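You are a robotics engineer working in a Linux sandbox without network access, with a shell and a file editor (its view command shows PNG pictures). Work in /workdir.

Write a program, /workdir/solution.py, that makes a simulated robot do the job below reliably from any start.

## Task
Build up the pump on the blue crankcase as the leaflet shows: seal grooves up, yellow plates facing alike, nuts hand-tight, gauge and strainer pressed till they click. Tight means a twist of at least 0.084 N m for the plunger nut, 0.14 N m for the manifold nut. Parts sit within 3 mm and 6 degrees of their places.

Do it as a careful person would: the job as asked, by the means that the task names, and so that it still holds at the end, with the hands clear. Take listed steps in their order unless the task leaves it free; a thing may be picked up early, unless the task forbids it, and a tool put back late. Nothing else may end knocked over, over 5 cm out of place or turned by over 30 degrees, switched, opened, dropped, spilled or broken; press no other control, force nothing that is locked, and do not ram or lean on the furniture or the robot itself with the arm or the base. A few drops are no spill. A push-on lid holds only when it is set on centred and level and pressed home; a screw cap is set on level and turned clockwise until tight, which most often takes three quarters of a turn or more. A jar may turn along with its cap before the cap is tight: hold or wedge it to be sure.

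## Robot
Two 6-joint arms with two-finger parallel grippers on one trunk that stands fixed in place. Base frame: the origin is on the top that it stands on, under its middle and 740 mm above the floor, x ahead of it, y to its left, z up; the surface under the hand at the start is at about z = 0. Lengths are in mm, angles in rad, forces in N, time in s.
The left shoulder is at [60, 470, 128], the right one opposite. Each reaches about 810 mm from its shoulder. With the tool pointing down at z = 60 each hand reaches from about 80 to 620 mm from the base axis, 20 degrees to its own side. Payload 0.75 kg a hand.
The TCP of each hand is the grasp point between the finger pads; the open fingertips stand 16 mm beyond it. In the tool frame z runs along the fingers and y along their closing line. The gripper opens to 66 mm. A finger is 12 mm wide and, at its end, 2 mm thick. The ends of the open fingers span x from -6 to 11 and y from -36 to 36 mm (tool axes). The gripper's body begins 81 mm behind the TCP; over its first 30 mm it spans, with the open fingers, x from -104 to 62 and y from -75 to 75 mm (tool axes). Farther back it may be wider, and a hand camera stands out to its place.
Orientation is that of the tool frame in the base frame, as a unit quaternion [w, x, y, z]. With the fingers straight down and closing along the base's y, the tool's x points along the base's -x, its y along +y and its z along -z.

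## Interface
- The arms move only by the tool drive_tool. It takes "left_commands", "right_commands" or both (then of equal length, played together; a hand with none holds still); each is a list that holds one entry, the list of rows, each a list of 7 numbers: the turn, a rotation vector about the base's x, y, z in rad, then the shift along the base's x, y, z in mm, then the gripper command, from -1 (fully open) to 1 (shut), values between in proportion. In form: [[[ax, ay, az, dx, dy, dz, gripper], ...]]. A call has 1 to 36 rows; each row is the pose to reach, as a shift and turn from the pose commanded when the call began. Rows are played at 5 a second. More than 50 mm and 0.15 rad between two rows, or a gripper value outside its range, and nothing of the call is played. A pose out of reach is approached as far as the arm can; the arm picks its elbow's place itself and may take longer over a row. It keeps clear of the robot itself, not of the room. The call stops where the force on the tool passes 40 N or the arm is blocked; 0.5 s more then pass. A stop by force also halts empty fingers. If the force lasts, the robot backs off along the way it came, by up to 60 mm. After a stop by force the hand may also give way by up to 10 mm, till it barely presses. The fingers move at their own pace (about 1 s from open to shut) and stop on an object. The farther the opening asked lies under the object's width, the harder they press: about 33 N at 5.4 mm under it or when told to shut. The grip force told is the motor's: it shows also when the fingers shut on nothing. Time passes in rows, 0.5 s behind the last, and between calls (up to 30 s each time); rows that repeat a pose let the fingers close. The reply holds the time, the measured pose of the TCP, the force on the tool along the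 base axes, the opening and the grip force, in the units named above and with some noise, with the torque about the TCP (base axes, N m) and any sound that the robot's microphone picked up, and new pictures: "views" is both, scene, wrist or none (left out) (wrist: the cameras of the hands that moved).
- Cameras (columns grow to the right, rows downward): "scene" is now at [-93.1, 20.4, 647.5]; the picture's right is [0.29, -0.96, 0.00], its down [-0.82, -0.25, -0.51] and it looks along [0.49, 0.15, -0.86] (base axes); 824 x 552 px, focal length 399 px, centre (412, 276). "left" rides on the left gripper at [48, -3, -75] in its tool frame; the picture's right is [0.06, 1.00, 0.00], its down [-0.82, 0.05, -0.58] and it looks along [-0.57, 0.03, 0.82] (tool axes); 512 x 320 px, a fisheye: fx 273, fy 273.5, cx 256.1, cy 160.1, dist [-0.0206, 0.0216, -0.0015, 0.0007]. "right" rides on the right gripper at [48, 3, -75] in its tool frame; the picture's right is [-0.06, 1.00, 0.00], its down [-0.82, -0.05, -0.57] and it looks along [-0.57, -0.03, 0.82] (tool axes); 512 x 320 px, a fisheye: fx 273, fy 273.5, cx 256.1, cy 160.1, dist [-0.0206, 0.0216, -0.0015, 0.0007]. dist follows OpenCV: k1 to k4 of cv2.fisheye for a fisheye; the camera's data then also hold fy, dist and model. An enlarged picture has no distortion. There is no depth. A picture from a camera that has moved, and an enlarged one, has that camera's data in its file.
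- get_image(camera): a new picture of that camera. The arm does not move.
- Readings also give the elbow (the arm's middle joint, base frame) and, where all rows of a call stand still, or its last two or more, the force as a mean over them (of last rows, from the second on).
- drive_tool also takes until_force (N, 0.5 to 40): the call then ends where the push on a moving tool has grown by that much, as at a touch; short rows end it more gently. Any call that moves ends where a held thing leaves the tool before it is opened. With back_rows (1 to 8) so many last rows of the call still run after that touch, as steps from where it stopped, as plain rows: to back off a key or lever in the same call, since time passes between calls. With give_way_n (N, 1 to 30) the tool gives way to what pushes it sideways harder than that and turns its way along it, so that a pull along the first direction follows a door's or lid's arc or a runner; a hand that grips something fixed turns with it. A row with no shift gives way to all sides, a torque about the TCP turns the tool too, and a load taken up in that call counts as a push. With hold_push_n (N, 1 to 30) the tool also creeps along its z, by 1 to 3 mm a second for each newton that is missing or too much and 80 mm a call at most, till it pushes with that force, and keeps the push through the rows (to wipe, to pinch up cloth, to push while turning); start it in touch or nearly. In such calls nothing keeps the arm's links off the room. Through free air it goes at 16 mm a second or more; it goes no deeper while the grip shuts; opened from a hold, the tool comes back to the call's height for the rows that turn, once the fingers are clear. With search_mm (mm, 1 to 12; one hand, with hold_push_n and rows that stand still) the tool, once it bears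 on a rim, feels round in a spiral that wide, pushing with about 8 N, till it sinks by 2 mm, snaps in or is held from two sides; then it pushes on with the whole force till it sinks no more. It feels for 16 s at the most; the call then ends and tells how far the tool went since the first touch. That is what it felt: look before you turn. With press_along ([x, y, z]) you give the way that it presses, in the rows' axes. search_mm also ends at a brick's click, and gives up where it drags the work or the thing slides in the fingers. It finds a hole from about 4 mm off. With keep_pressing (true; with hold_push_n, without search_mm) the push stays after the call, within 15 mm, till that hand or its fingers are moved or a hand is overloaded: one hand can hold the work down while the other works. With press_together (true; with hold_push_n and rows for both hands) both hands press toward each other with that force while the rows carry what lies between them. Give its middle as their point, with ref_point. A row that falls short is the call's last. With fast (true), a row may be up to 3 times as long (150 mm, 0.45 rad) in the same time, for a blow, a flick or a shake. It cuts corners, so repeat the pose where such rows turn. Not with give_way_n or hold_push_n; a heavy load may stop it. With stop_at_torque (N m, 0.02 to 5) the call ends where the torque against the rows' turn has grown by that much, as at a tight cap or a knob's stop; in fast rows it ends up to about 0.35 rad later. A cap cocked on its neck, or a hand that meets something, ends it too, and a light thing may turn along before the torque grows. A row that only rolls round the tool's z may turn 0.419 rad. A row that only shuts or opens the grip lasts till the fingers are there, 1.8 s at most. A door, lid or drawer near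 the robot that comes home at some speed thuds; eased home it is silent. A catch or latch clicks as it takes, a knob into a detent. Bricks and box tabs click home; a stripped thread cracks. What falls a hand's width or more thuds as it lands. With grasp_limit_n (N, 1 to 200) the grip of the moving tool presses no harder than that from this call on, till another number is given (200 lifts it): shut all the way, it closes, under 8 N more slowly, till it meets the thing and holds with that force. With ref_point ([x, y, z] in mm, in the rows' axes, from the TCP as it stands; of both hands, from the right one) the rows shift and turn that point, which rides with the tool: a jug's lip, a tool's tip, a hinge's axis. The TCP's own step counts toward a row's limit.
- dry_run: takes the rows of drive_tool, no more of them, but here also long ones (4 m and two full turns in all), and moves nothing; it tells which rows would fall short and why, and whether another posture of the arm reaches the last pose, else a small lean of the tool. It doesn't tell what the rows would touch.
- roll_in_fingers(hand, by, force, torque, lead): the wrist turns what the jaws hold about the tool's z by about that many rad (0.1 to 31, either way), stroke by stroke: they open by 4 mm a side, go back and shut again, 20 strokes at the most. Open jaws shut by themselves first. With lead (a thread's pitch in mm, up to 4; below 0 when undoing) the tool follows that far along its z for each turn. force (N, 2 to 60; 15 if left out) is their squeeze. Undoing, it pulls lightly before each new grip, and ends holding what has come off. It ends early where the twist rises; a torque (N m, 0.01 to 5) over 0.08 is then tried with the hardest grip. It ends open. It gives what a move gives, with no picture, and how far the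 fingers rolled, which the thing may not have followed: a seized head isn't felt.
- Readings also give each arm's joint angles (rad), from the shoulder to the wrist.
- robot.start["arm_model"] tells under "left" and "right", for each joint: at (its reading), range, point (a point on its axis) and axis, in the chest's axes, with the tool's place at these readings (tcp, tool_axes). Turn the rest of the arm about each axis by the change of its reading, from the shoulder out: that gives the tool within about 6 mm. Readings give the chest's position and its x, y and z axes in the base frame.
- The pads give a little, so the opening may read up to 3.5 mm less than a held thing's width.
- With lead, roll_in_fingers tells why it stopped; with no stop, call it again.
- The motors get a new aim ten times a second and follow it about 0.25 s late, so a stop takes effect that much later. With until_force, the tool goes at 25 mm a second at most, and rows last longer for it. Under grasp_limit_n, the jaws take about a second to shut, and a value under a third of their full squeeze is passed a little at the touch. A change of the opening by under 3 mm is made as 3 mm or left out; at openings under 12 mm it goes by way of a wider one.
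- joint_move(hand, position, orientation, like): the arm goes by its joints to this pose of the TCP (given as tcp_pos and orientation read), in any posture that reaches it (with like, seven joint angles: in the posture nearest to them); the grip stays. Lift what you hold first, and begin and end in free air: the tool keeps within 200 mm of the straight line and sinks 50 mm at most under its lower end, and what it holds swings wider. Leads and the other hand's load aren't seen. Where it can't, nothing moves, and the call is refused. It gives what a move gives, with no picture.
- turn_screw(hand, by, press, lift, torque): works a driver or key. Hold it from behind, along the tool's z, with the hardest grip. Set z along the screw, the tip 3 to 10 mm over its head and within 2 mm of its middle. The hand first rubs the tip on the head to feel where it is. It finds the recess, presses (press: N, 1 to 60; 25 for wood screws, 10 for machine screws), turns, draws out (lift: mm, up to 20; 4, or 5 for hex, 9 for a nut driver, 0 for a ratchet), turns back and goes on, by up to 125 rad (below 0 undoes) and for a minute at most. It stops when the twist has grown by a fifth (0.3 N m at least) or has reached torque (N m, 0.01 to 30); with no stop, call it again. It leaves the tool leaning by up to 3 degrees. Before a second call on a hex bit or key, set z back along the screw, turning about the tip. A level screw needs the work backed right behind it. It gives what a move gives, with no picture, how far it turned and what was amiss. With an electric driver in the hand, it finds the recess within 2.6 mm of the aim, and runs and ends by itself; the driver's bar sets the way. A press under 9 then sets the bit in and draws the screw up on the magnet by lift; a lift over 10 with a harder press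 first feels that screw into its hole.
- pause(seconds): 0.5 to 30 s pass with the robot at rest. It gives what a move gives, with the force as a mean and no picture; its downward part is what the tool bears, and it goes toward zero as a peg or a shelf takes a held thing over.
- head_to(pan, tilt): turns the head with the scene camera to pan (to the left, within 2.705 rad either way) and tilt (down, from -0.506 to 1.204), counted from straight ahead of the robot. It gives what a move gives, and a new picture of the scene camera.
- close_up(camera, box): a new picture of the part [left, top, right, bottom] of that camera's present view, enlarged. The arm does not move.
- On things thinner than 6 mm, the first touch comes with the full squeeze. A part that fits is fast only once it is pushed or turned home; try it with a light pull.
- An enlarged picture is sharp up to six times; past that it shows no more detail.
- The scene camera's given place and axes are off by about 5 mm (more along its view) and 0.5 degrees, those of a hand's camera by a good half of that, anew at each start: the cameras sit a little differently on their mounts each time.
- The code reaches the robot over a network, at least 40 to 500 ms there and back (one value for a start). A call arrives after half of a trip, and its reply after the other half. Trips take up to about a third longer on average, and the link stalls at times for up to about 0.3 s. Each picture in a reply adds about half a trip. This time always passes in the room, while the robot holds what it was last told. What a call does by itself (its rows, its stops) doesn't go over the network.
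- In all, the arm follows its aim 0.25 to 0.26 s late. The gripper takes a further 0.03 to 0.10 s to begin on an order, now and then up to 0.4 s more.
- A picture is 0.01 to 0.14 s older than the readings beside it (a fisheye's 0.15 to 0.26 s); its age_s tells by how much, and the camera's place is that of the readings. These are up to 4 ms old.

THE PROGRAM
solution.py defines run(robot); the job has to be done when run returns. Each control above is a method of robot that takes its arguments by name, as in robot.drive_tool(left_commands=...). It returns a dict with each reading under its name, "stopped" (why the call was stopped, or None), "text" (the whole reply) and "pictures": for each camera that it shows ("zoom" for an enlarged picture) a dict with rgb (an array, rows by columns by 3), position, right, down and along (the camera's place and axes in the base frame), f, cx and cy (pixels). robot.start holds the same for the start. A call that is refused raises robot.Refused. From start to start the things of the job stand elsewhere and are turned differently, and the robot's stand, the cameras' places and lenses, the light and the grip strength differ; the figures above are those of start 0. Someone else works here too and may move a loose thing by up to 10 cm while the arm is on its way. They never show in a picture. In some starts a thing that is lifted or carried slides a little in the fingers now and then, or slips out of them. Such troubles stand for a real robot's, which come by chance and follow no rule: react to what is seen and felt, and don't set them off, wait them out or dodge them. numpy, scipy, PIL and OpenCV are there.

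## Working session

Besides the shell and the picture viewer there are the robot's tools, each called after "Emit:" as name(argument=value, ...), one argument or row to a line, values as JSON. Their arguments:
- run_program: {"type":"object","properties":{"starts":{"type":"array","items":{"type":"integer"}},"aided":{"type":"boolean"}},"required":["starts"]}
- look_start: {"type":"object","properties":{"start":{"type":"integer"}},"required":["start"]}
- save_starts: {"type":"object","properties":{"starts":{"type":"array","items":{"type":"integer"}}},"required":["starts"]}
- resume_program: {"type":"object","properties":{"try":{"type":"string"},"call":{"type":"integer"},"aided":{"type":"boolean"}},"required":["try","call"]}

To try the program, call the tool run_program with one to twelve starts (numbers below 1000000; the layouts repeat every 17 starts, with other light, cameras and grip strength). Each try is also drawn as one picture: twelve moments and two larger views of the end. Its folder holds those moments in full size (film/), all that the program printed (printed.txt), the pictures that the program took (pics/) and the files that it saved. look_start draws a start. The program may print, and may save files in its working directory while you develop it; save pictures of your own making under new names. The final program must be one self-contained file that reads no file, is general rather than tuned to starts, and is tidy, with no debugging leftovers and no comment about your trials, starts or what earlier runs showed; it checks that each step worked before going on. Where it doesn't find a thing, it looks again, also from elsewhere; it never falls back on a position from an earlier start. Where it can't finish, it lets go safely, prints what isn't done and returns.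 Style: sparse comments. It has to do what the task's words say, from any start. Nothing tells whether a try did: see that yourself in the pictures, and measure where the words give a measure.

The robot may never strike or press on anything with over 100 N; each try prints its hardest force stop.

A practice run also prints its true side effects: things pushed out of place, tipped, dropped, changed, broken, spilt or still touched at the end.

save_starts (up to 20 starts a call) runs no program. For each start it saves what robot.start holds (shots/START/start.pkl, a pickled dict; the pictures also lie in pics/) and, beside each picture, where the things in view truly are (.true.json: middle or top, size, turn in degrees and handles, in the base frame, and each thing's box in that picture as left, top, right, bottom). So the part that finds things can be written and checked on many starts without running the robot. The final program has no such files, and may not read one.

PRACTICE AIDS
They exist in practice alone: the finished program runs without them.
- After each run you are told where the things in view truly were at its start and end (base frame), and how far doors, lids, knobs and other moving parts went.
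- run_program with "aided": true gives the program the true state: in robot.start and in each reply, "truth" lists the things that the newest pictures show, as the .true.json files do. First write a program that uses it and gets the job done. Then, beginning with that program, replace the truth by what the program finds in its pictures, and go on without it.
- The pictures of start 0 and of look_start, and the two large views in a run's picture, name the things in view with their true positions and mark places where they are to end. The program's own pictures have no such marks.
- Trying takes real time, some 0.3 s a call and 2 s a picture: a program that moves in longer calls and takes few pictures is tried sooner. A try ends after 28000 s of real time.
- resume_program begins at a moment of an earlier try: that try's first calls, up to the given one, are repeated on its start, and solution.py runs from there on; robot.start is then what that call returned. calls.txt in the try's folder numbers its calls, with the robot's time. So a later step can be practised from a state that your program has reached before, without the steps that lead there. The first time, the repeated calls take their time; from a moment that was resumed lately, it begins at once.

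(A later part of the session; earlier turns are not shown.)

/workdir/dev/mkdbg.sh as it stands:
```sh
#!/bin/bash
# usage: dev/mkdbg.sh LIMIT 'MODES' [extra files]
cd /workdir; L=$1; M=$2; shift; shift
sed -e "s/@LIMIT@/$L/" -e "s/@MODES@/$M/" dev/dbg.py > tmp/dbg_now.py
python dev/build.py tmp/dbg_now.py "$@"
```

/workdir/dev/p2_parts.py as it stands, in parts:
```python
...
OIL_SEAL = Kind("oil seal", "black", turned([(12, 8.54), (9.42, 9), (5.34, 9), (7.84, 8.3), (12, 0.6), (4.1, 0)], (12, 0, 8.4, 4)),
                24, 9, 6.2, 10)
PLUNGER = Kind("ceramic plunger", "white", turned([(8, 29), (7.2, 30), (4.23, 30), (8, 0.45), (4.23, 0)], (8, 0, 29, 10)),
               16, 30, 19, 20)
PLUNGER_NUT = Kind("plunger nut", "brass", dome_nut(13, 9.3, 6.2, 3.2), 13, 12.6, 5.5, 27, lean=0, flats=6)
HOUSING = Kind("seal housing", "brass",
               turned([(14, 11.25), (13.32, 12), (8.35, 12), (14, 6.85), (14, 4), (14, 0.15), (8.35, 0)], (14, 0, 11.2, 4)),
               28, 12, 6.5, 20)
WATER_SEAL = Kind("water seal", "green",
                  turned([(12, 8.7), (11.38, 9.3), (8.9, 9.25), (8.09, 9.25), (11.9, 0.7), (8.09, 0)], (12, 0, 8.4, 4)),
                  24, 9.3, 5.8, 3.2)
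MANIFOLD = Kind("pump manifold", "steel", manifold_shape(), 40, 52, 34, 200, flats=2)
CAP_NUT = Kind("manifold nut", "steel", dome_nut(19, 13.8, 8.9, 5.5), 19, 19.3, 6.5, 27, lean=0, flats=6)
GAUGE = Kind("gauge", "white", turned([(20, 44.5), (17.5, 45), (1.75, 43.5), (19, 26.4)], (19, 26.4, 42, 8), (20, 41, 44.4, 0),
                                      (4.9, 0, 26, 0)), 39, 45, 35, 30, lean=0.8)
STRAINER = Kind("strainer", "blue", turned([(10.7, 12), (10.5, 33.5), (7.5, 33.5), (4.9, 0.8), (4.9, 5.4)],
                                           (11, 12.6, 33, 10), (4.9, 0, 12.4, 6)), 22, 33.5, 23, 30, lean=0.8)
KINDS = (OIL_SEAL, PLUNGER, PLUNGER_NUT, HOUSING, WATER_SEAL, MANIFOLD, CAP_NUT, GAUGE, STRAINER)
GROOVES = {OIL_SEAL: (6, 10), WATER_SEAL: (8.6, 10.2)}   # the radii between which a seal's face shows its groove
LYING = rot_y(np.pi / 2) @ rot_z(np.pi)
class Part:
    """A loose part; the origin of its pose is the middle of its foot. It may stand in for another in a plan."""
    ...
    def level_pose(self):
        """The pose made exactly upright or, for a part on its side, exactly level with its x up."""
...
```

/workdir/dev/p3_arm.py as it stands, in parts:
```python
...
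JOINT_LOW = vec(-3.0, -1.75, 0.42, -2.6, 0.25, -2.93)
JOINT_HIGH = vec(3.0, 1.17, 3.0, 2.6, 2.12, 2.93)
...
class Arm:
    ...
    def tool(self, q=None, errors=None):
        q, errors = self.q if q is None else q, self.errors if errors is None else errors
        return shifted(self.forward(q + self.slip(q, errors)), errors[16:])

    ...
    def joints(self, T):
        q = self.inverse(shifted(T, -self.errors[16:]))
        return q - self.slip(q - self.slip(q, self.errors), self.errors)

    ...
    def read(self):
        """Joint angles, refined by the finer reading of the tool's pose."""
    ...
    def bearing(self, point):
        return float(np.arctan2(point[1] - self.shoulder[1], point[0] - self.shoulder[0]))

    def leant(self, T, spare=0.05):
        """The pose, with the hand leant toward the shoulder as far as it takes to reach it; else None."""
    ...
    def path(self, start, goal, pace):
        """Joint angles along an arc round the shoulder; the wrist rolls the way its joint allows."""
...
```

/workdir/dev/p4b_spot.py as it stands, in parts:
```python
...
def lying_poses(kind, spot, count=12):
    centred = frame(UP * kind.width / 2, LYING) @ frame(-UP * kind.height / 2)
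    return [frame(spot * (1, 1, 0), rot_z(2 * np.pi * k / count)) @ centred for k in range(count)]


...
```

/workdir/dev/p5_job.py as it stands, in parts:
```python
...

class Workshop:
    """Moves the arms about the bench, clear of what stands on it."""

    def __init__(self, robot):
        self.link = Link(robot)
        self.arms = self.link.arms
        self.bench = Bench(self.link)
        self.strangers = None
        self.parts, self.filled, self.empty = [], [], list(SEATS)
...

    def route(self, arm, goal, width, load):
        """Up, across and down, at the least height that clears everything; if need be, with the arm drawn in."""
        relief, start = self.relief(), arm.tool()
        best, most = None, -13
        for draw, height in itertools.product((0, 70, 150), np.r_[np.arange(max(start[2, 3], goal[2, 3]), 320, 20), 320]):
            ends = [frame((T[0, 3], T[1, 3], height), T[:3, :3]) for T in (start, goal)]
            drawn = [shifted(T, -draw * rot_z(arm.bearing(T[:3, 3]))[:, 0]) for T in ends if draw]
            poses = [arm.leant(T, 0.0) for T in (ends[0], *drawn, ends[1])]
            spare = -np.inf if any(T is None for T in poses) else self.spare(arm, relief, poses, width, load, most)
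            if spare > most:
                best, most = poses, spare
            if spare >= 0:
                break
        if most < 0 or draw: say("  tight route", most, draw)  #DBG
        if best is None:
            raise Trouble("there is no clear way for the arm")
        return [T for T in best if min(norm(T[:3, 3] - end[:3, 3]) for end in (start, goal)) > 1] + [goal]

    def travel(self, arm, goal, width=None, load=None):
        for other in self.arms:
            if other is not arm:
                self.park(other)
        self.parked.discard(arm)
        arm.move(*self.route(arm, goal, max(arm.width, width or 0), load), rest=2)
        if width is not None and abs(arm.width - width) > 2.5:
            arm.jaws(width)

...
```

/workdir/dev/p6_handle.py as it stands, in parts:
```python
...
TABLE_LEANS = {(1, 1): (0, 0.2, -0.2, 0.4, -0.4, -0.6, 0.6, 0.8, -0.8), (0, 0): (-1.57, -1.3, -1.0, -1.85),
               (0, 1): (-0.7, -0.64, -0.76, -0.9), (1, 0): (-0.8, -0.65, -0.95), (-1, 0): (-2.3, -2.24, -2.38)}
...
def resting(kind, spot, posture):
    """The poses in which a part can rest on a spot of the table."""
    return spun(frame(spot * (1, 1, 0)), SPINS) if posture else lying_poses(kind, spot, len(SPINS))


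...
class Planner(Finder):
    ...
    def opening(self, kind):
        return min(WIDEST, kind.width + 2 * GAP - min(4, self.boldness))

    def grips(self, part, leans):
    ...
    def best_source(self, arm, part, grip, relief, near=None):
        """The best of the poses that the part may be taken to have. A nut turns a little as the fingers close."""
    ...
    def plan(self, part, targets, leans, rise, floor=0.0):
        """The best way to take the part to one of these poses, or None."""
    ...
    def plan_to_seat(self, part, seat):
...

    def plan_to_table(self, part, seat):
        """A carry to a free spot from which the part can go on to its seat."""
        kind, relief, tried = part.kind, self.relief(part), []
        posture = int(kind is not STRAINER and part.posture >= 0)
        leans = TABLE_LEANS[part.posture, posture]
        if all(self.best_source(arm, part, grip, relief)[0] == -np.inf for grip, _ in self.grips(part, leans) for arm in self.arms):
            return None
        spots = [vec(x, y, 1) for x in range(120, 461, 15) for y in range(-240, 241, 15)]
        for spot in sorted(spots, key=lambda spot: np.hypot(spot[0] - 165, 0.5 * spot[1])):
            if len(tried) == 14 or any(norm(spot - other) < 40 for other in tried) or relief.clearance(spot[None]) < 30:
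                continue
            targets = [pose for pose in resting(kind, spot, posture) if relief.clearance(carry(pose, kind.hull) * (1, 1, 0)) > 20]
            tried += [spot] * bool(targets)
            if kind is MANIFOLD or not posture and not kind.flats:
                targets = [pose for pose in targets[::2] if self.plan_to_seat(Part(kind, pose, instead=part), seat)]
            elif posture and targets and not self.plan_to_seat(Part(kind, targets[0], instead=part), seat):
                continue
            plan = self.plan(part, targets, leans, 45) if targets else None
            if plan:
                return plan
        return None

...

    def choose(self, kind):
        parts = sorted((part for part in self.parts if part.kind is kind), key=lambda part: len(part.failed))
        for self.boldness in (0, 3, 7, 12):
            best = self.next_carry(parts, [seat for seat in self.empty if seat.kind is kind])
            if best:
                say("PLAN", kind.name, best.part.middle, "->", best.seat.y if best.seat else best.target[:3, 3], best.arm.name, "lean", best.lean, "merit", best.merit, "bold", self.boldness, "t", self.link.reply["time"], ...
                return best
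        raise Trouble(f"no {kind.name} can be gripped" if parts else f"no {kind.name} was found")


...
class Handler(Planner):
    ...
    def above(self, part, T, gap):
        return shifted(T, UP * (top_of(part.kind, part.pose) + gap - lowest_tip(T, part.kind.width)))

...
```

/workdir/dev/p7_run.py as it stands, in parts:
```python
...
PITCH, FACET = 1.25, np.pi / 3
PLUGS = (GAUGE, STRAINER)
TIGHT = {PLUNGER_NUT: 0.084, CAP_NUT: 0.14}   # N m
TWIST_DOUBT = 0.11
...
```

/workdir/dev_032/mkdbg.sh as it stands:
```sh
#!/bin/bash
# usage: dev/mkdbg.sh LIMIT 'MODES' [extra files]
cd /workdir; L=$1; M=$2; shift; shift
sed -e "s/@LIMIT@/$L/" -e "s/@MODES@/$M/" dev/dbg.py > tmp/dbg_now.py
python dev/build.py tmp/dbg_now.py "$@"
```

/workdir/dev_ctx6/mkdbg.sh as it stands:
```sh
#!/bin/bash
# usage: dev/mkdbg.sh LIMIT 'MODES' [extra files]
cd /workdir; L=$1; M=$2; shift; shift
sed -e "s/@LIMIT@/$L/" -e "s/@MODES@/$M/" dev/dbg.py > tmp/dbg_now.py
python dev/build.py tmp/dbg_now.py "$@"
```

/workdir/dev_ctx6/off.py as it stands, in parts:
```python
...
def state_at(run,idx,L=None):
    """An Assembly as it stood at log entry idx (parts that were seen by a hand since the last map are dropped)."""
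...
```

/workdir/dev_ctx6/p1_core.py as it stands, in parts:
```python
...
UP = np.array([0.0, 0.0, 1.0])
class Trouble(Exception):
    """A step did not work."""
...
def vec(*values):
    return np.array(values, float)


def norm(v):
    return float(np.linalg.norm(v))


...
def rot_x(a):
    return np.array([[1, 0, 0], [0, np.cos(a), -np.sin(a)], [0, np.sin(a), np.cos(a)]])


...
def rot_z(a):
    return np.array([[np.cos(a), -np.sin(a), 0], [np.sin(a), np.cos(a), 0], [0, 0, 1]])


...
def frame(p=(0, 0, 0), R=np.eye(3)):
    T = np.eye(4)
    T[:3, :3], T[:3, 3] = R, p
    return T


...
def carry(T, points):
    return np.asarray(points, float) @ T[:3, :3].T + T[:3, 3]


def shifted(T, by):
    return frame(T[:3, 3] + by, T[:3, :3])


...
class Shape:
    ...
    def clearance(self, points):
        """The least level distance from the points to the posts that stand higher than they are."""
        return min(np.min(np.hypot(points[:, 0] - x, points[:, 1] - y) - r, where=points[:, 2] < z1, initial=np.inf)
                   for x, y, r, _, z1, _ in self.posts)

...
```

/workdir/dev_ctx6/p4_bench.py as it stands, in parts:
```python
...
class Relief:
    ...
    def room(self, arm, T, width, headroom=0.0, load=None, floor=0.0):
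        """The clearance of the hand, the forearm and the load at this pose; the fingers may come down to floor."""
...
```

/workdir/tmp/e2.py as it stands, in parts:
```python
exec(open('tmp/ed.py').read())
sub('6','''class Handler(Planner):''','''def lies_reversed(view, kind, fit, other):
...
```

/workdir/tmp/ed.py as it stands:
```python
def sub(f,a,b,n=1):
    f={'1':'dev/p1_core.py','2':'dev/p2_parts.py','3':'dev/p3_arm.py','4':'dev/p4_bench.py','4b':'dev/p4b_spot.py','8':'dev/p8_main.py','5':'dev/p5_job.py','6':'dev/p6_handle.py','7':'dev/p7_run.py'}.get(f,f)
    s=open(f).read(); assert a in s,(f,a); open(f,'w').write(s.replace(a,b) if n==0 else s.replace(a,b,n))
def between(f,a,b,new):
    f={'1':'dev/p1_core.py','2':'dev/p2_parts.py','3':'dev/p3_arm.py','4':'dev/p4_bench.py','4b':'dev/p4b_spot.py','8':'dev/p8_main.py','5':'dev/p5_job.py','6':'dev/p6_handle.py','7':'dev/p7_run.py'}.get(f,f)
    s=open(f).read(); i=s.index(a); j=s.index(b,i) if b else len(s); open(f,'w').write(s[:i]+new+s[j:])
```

```bash
cd /workdir; cat > tmp/t2.py <<'E'
exec(open('/workdir/dev/off.py').read())
def say(*a): print(*a)
for run,idx,kind in (('032_start4',145,GAUGE),('032_start13',107,HOUSING),('032_start9',123,MANIFOLD)):
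    job=state_at(run,idx); job.link.reply=dict(job.link.reply); plan=job.choose(kind); arm=plan.arm
    goal=job.above(plan.part,plan.source@plan.grip,25); t=time.time()
    try: print([T[:3,3] for T in job.route(arm,goal,job.opening(kind),None)],time.time()-t)
    except Trouble as e: print(e,time.time()-t)
E
python tmp/t2.py; cat > tmp/t8.py <<'E'
exec(open('/workdir/dev/off.py').read())
# planning for tumbled parts
def say(*a): print('   ',*a[:8])
job=state_at('032_start11',26); job.link.reply=dict(job.link.reply)
for kind in (OIL_SEAL,PLUNGER,PLUNGER_NUT,HOUSING,WATER_SEAL,CAP_NUT,GAUGE):
  for posture in (-1,0):
    part=[p for p in job.parts if p.kind is kind][0]; others=[p for p in job.parts if p.kind is kind and p is not part]; old=part.pose
    keep_parts=job.parts; job.parts=[p for p in job.parts if p not in others]
    part.pose=part.level_pose()@kind.end_for_end@frame() if posture else lying_poses(kind,part.middle)[2]
    if posture: part.pose=frame(old[:3,3]+UP*kind.height,rot_x(np.pi))
    t=time.time(); print(kind.name,posture,part.posture)
    try: job.choose(kind)
    except Trouble as e: print('    ',e)
    print('    t %.1f'%(time.time()-t)); part.pose=old; job.parts=keep_parts
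E
timeout 500 python tmp/t8.py
```

```text
PLAN gauge [ 64.58 131.44  22.76] -> -21 left lean 0 merit 14.777291840428497 bold 0 t 0.0 
  tight route -13 150
there is no clear way for the arm 1.773963451385498
PLAN seal housing [ 57.66 -87.03   5.97] -> 42.0 left lean 0 merit 12.908218418124495 bold 0 t 0.0 
  tight route -13 150
there is no clear way for the arm 0.7186007499694824
PLAN pump manifold [  19.07 -181.16   26.26] -> 0 right lean 0 merit 17.503692809962953 bold 0 t 0.0 
  tight route 8.321329387472886 70
[array([271.22,  -1.  , 164.84]), array([242.48, -64.82, 164.84]), array([  27.41, -252.97,  164.84]), array([  17.02, -183.75,  164.84]), array([  17.02, -183.75,   93.48])] 1.054518461227417
oil seal -1 -1
     no oil seal can be gripped
    t 399.1
oil seal 0 0
     no oil seal can be gripped
    t 0.3
ceramic plunger -1 -1
    PLAN ceramic plunger [418.41 121.12  15.  ] -> [154.39 -19.39   8.  ] left lean -2.24
    t 7.9
ceramic plunger 0 0
    PLAN ceramic plunger [418.42 121.12   8.  ] -> -42.0 left lean -0.9
    t 0.7
plunger nut -1 -1
    PLAN plunger nut [393.03 174.97   6.4 ] -> [160.55 -25.55   6.5 ] left lean -2.3
    t 1.7
plunger nut 0 0
    PLAN plunger nut [393.03 174.97   6.5 ] -> [165. -30.   0.] left lean -0.7
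    t 17.0
seal housing -1 -1
    PLAN seal housing [436.29 -41.69   5.97] -> [168.  -50.2  14. ] right lean -2.3
    t 20.3
seal housing 0 0
    PLAN seal housing [436.29 -41.69  14.  ] -> [165.   0.   0.] left lean -0.64
    t 2.2
water seal -1 -1
    PLAN water seal [380.7   25.36   4.68] -> [160.97 -32.33  12.  ] right lean -2.24
    t 9.2
water seal 0 0
    PLAN water seal [380.7   25.36  12.  ] -> -42.0 left lean -0.9
    t 0.7
manifold nut -1 -1
    PLAN manifold nut [ 144.57 -130.61    9.72] -> [167.5  -39.32   9.5 ] right lean -2.24
    t 1.8
manifold nut 0 0
    PLAN manifold nut [ 144.58 -130.61    9.5 ] -> [165. -30.   0.] left lean -0.7
    t 2.2
gauge -1 -1
    PLAN gauge [161.37 264.39  22.76] -> [168.75 -40.51  19.5 ] left lean -2.24
    t 10.5
gauge 0 0
    PLAN gauge [161.37 264.39  19.5 ] -> -21 left lean -0.9
    t 0.5
```

```bash
cd /workdir; cat > tmp/e3.py <<'E'
exec(open('tmp/ed.py').read())
between('6','    def plan_to_table(','    def choose(','''    def can_grip(self, part, leans, relief):
        return any(self.best_source(arm, part, grip, relief)[0] > -np.inf for grip, _ in self.grips(part, leans) for arm in self.arms)

    def can_go_on(self, part, seat, relief):
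        if part.posture or part.kind in PLUGS:
            return self.plan_to_seat(part, seat) is not None
        return self.can_grip(part, TABLE_LEANS[0, 1][:1], relief)

    def plan_to_table(self, part, seat, posture):
        """A carry to a free spot from which the part, resting in this posture, can go on toward its seat."""
        kind, relief, leans, tried = part.kind, self.relief(part), TABLE_LEANS[part.posture, posture], []
        if not self.can_grip(part, leans, relief):
            return None
        spots = [vec(x, y, 1) for x in range(120, 461, 15) for y in range(-240, 241, 15)]
        for spot in sorted(spots, key=lambda spot: np.hypot(spot[0] - 165, 0.5 * spot[1])):
            if len(tried) == 14 or any(norm(spot - other) < 40 for other in tried) or relief.clearance(spot[None]) < 30:
                continue
            targets = [pose for pose in resting(kind, spot, posture) if relief.clearance(carry(pose, kind.hull) * (1, 1, 0)) > 20]
            tried += [spot] * bool(targets)
            if kind is MANIFOLD or not posture:
                targets = [pose for pose in targets[::2] if self.can_go_on(Part(kind, pose, instead=part), seat, relief)]
            elif targets and not self.can_go_on(Part(kind, targets[0], instead=part), seat, relief):
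                continue
            plan = self.plan(part, targets, leans, 45) if targets else None
            if plan:
                return plan
        return None

    def next_carry(self, parts, seats):
        """To a seat if that can be, else to a better spot. A part that is upside down is first laid on its side."""
        best = None
        for seat, part in itertools.product(seats, parts):
            plan = self.plan_to_seat(part, seat)
            if plan and (best is None or plan.merit > best.merit):
                best = plan
            if best and best.merit > 11:
                break
        for part in parts:
            lying_serves = part.kind is STRAINER or part.kind is GAUGE and not part.posture
            for posture in (0,) if part.posture < 0 or lying_serves else (1,) if part.posture else (1, 0):
                best = best or self.plan_to_table(part, seats[0], posture)
        return best

''')
sub('7','PLUGS = (GAUGE, STRAINER)\n','')
sub('2','GROOVES = {','PLUGS = (GAUGE, STRAINER)\nGROOVES = {')
E
python tmp/e3.py; timeout 300 python tmp/t8.py | paste - - - | cut -c1-150; cat > tmp/t9.py <<'E'
exec(open('/workdir/dev/off.py').read())
for run,idx,kind in (('032_start4',145,GAUGE),('032_start13',107,HOUSING)):
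    job=state_at(run,idx); job.link.reply=dict(job.link.reply); plan=job.choose(kind); arm=plan.arm
    goal=job.above(plan.part,plan.source@plan.grip,25); start=arm.tool(); relief=job.relief()
    print(arm.name,arm.q,start[:3,3],arm.joints(goal),goal[:3,3],'room at goal',relief.room(arm,goal,job.opening(kind)))
    for draw in (0,70,150):
      for h in (200,260,320):
        ends = [frame((T[0, 3], T[1, 3], h), T[:3, :3]) for T in (start, goal)]
        drawn = [shifted(T, -draw * rot_z(arm.bearing(T[:3, 3]))[:, 0]) for T in ends if draw]
        poses = [arm.leant(T, 0.0) for T in (ends[0], *drawn, ends[1])]
        if any(T is None for T in poses): print(h,'none'); continue
        print(draw,h,[(int(relief.room(arm,arm.tool(q),job.opening(kind),10)) if np.all(q > JOINT_LOW - 0.02) and np.all(q < JOINT_HIGH + 0.02) else 'X') for leg in zip(poses,poses[1:]) for q in arm.path(*leg,20)][::3])
E
python tmp/t9.py
```

```text
oil seal -1 -1	     no oil seal can be gripped	    t 36.5
oil seal 0 0	     no oil seal can be gripped	    t 0.3
ceramic plunger -1 -1	    PLAN ceramic plunger [418.41 121.12  15.  ] -> [172.5  -87.99   8.  ] right lean -2.24	    t 1.7
ceramic plunger 0 0	    PLAN ceramic plunger [418.42 121.12   8.  ] -> -42.0 left lean -0.9	    t 0.5
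plunger nut -1 -1	    PLAN plunger nut [393.03 174.97   6.4 ] -> [150.   53.7   6.5] left lean -2.3	    t 2.3
plunger nut 0 0	    PLAN plunger nut [393.03 174.97   6.5 ] -> [168.15 -24.54   6.5 ] left lean -1.57	    t 18.2
seal housing -1 -1	    PLAN seal housing [436.29 -41.69   5.97] -> [165. -39.  14.] right lean -2.24	    t 2.5
seal housing 0 0	    PLAN seal housing [436.29 -41.69  14.  ] -> [165.   0.   0.] left lean -0.64	    t 1.7
water seal -1 -1	    PLAN water seal [380.7   25.36   4.68] -> [147.68  64.03  12.  ] left lean -2.3	    t 2.5
water seal 0 0	    PLAN water seal [380.7   25.36  12.  ] -> -42.0 left lean -0.9	    t 0.7
manifold nut -1 -1	    PLAN manifold nut [ 144.57 -130.61    9.72] -> [145.18  68.36   9.5 ] left lean -2.3	    t 2.6
manifold nut 0 0	    PLAN manifold nut [ 144.58 -130.61    9.5 ] -> [165. -30.   0.] left lean -0.7	    t 2.0
gauge -1 -1	    PLAN gauge [161.37 264.39  22.76] -> [168.75 -40.51  19.5 ] left lean -2.24	    t 9.9
gauge 0 0	    PLAN gauge [161.37 264.39  19.5 ] -> -21 left lean -0.9	    t 0.5
left [ 1.51  0.61  1.32 -1.13  1.83 -1.02] [273.42  68.29 168.3 ] [ 1.59  0.06  1.99 -0.04  1.09  1.92] [ 67.73 132.41  85.86] room at goal 45.0
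0 200 [13, 6, -2, -12, -23, -28, -25, -22, 5, 14, 18, 26, 35, 44]
0 260 [13, 7, 1, -9, -20, -28, -24, -25, -6, 14, 14, 22, 31, 39, 45]
0 320 [13, 7, 1, -7, -17, -27, -29, -24, -14, 10, 14, 18, 26, 35, 41]
70 200 [10, -2, -2, -5, -9, -9, -5, 14, 29, 43, 66, 76, 83, 88, 95, 94, 57]
70 260 [10, -2, -2, -5, -9, -10, -6, 8, 25, 37, 58, 72, 80, 84, 91, 98, 83, 49]
70 320 [12, 1, 1, -3, -8, -11, -8, 1, 16, 28, 41, 64, 73, 80, 85, 91, 98, 83, 49]
150 200 [10, 1, 1, 14, 17, 20, 27, 41, 58, 66, 75, 79, 83, 100, 100, 100, 100, 98, 77, 49]
150 260 [10, 1, 1, 14, 17, 20, 25, 37, 57, 61, 82, 100, 100, 100, 100, 100, 100, 100, 100, 65, 45]
150 320 [10, 1, 1, 14, 17, 18, 23, 33, 51, 58, 71, 99, 100, 100, 100, 100, 100, 100, 100, 100, 65, 45]
left [-0.05 -0.49  1.79  0.12  1.83 -0.04] [260. 470. 300.] [1.53 0.8  0.89 0.12 1.44 0.61] [ 59.63 -89.67  52.37] room at goal 13.0
0 200 [58, 74, 98, 100, 81, 91, 100, 100, 100, 100, 75, 40, 16, 4]
0 260 [100, 100, 100, 100, 100, 100, 100, 100, 100, 100, 70, 29, 1, -18]
0 320 [100, 100, 100, 100, 100, 100, 100, 100, 100, 100, 65, 29, 1, -23]
70 200 [48, 20, 21, 32, 58, 100, 100, 100, 100, 100, 81, 28, 5, -20, -16, -3]
70 260 [100, 100, 100, 100, 100, 100, 100, 100, 100, 100, 81, 28, 5, -20, -20, -18]
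70 320 [100, 100, 100, 100, 100, 100, 100, 100, 100, 100, 79, 25, -7, -22, -23, -23]
150 200 [48, 24, 20, 50, 46, 36, 55, 100, 100, 100, 100, 45, 1, -24, -33, -23, -11, 4]
150 260 [100, 100, 100, 100, 100, 100, 100, 100, 100, 100, 100, 45, 1, -24, -33, -23, -22]
150 320 [100, 100, 100, 100, 100, 100, 100, 100, 100, 100, 100, 45, 1, -24, -31, -23, -23]
```

```bash
cd /workdir; cat > tmp/e4.py <<'E'
exec(open('tmp/ed.py').read())
between('5','    def route(','    def travel(','''    def route(self, arm, goal, width, load):
        """Up, across and down, by the first way that clears everything, or else by the best one."""
        relief, start = self.relief(), arm.tool()
        best, most = None, -10
        for n, poses in enumerate(ways_across(start, goal)):  #DBG
        #FINAL for poses in ways_across(start, goal):
            poses = [arm.leant(T, 0.0) for T in poses]
            spare = -np.inf if any(T is None for T in poses) else self.spare(arm, relief, poses, width, load, most)
            if spare > most:
                best, most = poses, spare
            if spare >= 0:
                break
        if most < 0 or len(poses) > 2: say("  tight route", most, n)  #DBG
        if best is None:
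            raise Trouble("there is no clear way for the arm")
        return [T for T in best if min(norm(T[:3, 3] - end[:3, 3]) for end in (start, goal)) > 1] + [goal]

''')
sub('5','''        for n, poses in enumerate(ways_across(start, goal)):  #DBG
        #FINAL for poses in ways_across(start, goal):
''','''        n = 0  #DBG
        for poses in ways_across(start, goal):
            n += 1  #DBG
''')
sub('5','''class Workshop:''','''def ways_across(start, goal):
    """Lists of poses from above the start to above the goal: level ways from low to high, then detours at random."""
    def at(T, height):
        return shifted(T, (height - T[2, 3]) * UP)

    for height in np.r_[np.arange(max(start[2, 3], goal[2, 3]), 320, 20), 320]:
        yield [at(start, height), at(goal, height)]
    random = np.random.default_rng(0)
    for _ in range(250):
        ends = [at(T, random.uniform(T[2, 3], max(T[2, 3], 280))) for T in (start, goal)]
        yield [ends[0], *(shifted(T, random.normal(0, 80, 3) * (1, 1, 0)) for T in ends if random.random() < 0.7), ends[1]]


class Workshop:''')
E
python tmp/e4.py; python tmp/t2.py
```

```text
PLAN gauge [ 64.58 131.44  22.76] -> -21 left lean 0 merit 14.777291840428497 bold 0 t 0.0 
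  tight route 2.984977758774999 12
[array([273.42,  68.29, 228.78]), array([263.14, 177.6 , 228.78]), array([140.01, 139.93, 144.05]), array([ 67.73, 132.41, 144.05]), array([ 67.73, 132.41,  85.86])] 1.7530486583709717
PLAN seal housing [ 57.66 -87.03   5.97] -> 42.0 left lean 0 merit 12.908218418124495 bold 0 t 0.0 
  tight route 10.999998610538949 12
[array([  74.71, -140.33,  157.09]), array([ 59.63, -89.67, 157.09]), array([ 59.63, -89.67,  52.37])] 2.674215316772461
PLAN pump manifold [  19.07 -181.16   26.26] -> 0 right lean 0 merit 17.503692809962953 bold 0 t 0.0 
  tight route 14.999999212707694 11
[array([271.22,  -1.  , 230.93]), array([279.62, -43.85, 230.93]), array([  92.78, -240.04,  143.8 ]), array([  17.02, -183.75,  143.8 ]), array([  17.02, -183.75,   93.48])] 1.3739969730377197
```

```bash
cd /workdir; dev/mkdbg.sh 3600 '{}'; python -m pyflakes solution.py 2>&1 | head; python -c "
import ast,builtins,sys
src=open('solution.py').read(); t=ast.parse(src)
names={n.id for n in ast.walk(t) if isinstance(n,ast.Name) and isinstance(n.ctx,ast.Load)}
stores={n.id for n in ast.walk(t) if isinstance(n,ast.Name) and not isinstance(n.ctx,ast.Load)}|{n.name for n in ast.walk(t) if isinstance(n,(ast.FunctionDef,ast.ClassDef))}|{a.arg for n in ast.walk(t) if isinstance(n,ast.arguments) for a in n.args+n.kwonlyargs+[x for x in (n.vararg,n.kwarg) if x]}|{(a.asname or a.name) for n in ast.walk(t) if isinstance(n,(ast.Import,ast.ImportFrom)) for a in n.names}
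print(names-stores-set(dir(builtins)))"; python -c "
exec(open('/workdir/solution.py').read())"; timeout 200 python tmp/f1.py 8 | tail -8 | cut -c1-200
```

```text
2084 lines
python3.13: No module named pyflakes
{'refusal', 'trouble'}
8 10s se0.98 se0.98 se0.98 pl0.81 pl0.80 pl0.80 nu0.93 nu0.90 nu0.70 ho0.95 ho0.88 ho0.77 se0.94 se0.94 se0.92 ma0.99 nu0.87 nu0.81 ga0.80 st0.99 lack [] miss []
   26s se:l0.4/13 se:l0.0/17 se:l0.2/15 pl:l0.2/14 pl:l0.0/16 pl:l0.0/16 nu:l0.0/12[100] nu:l0.0/14[309] nu:l0.0/14[120] ho:l0.2/15 ho:r-0.2/12 ho:l-0.2/15 se:r0.0/13 se:r0.4/13 se:l0.4/8 ma:r0.4/14 n
```

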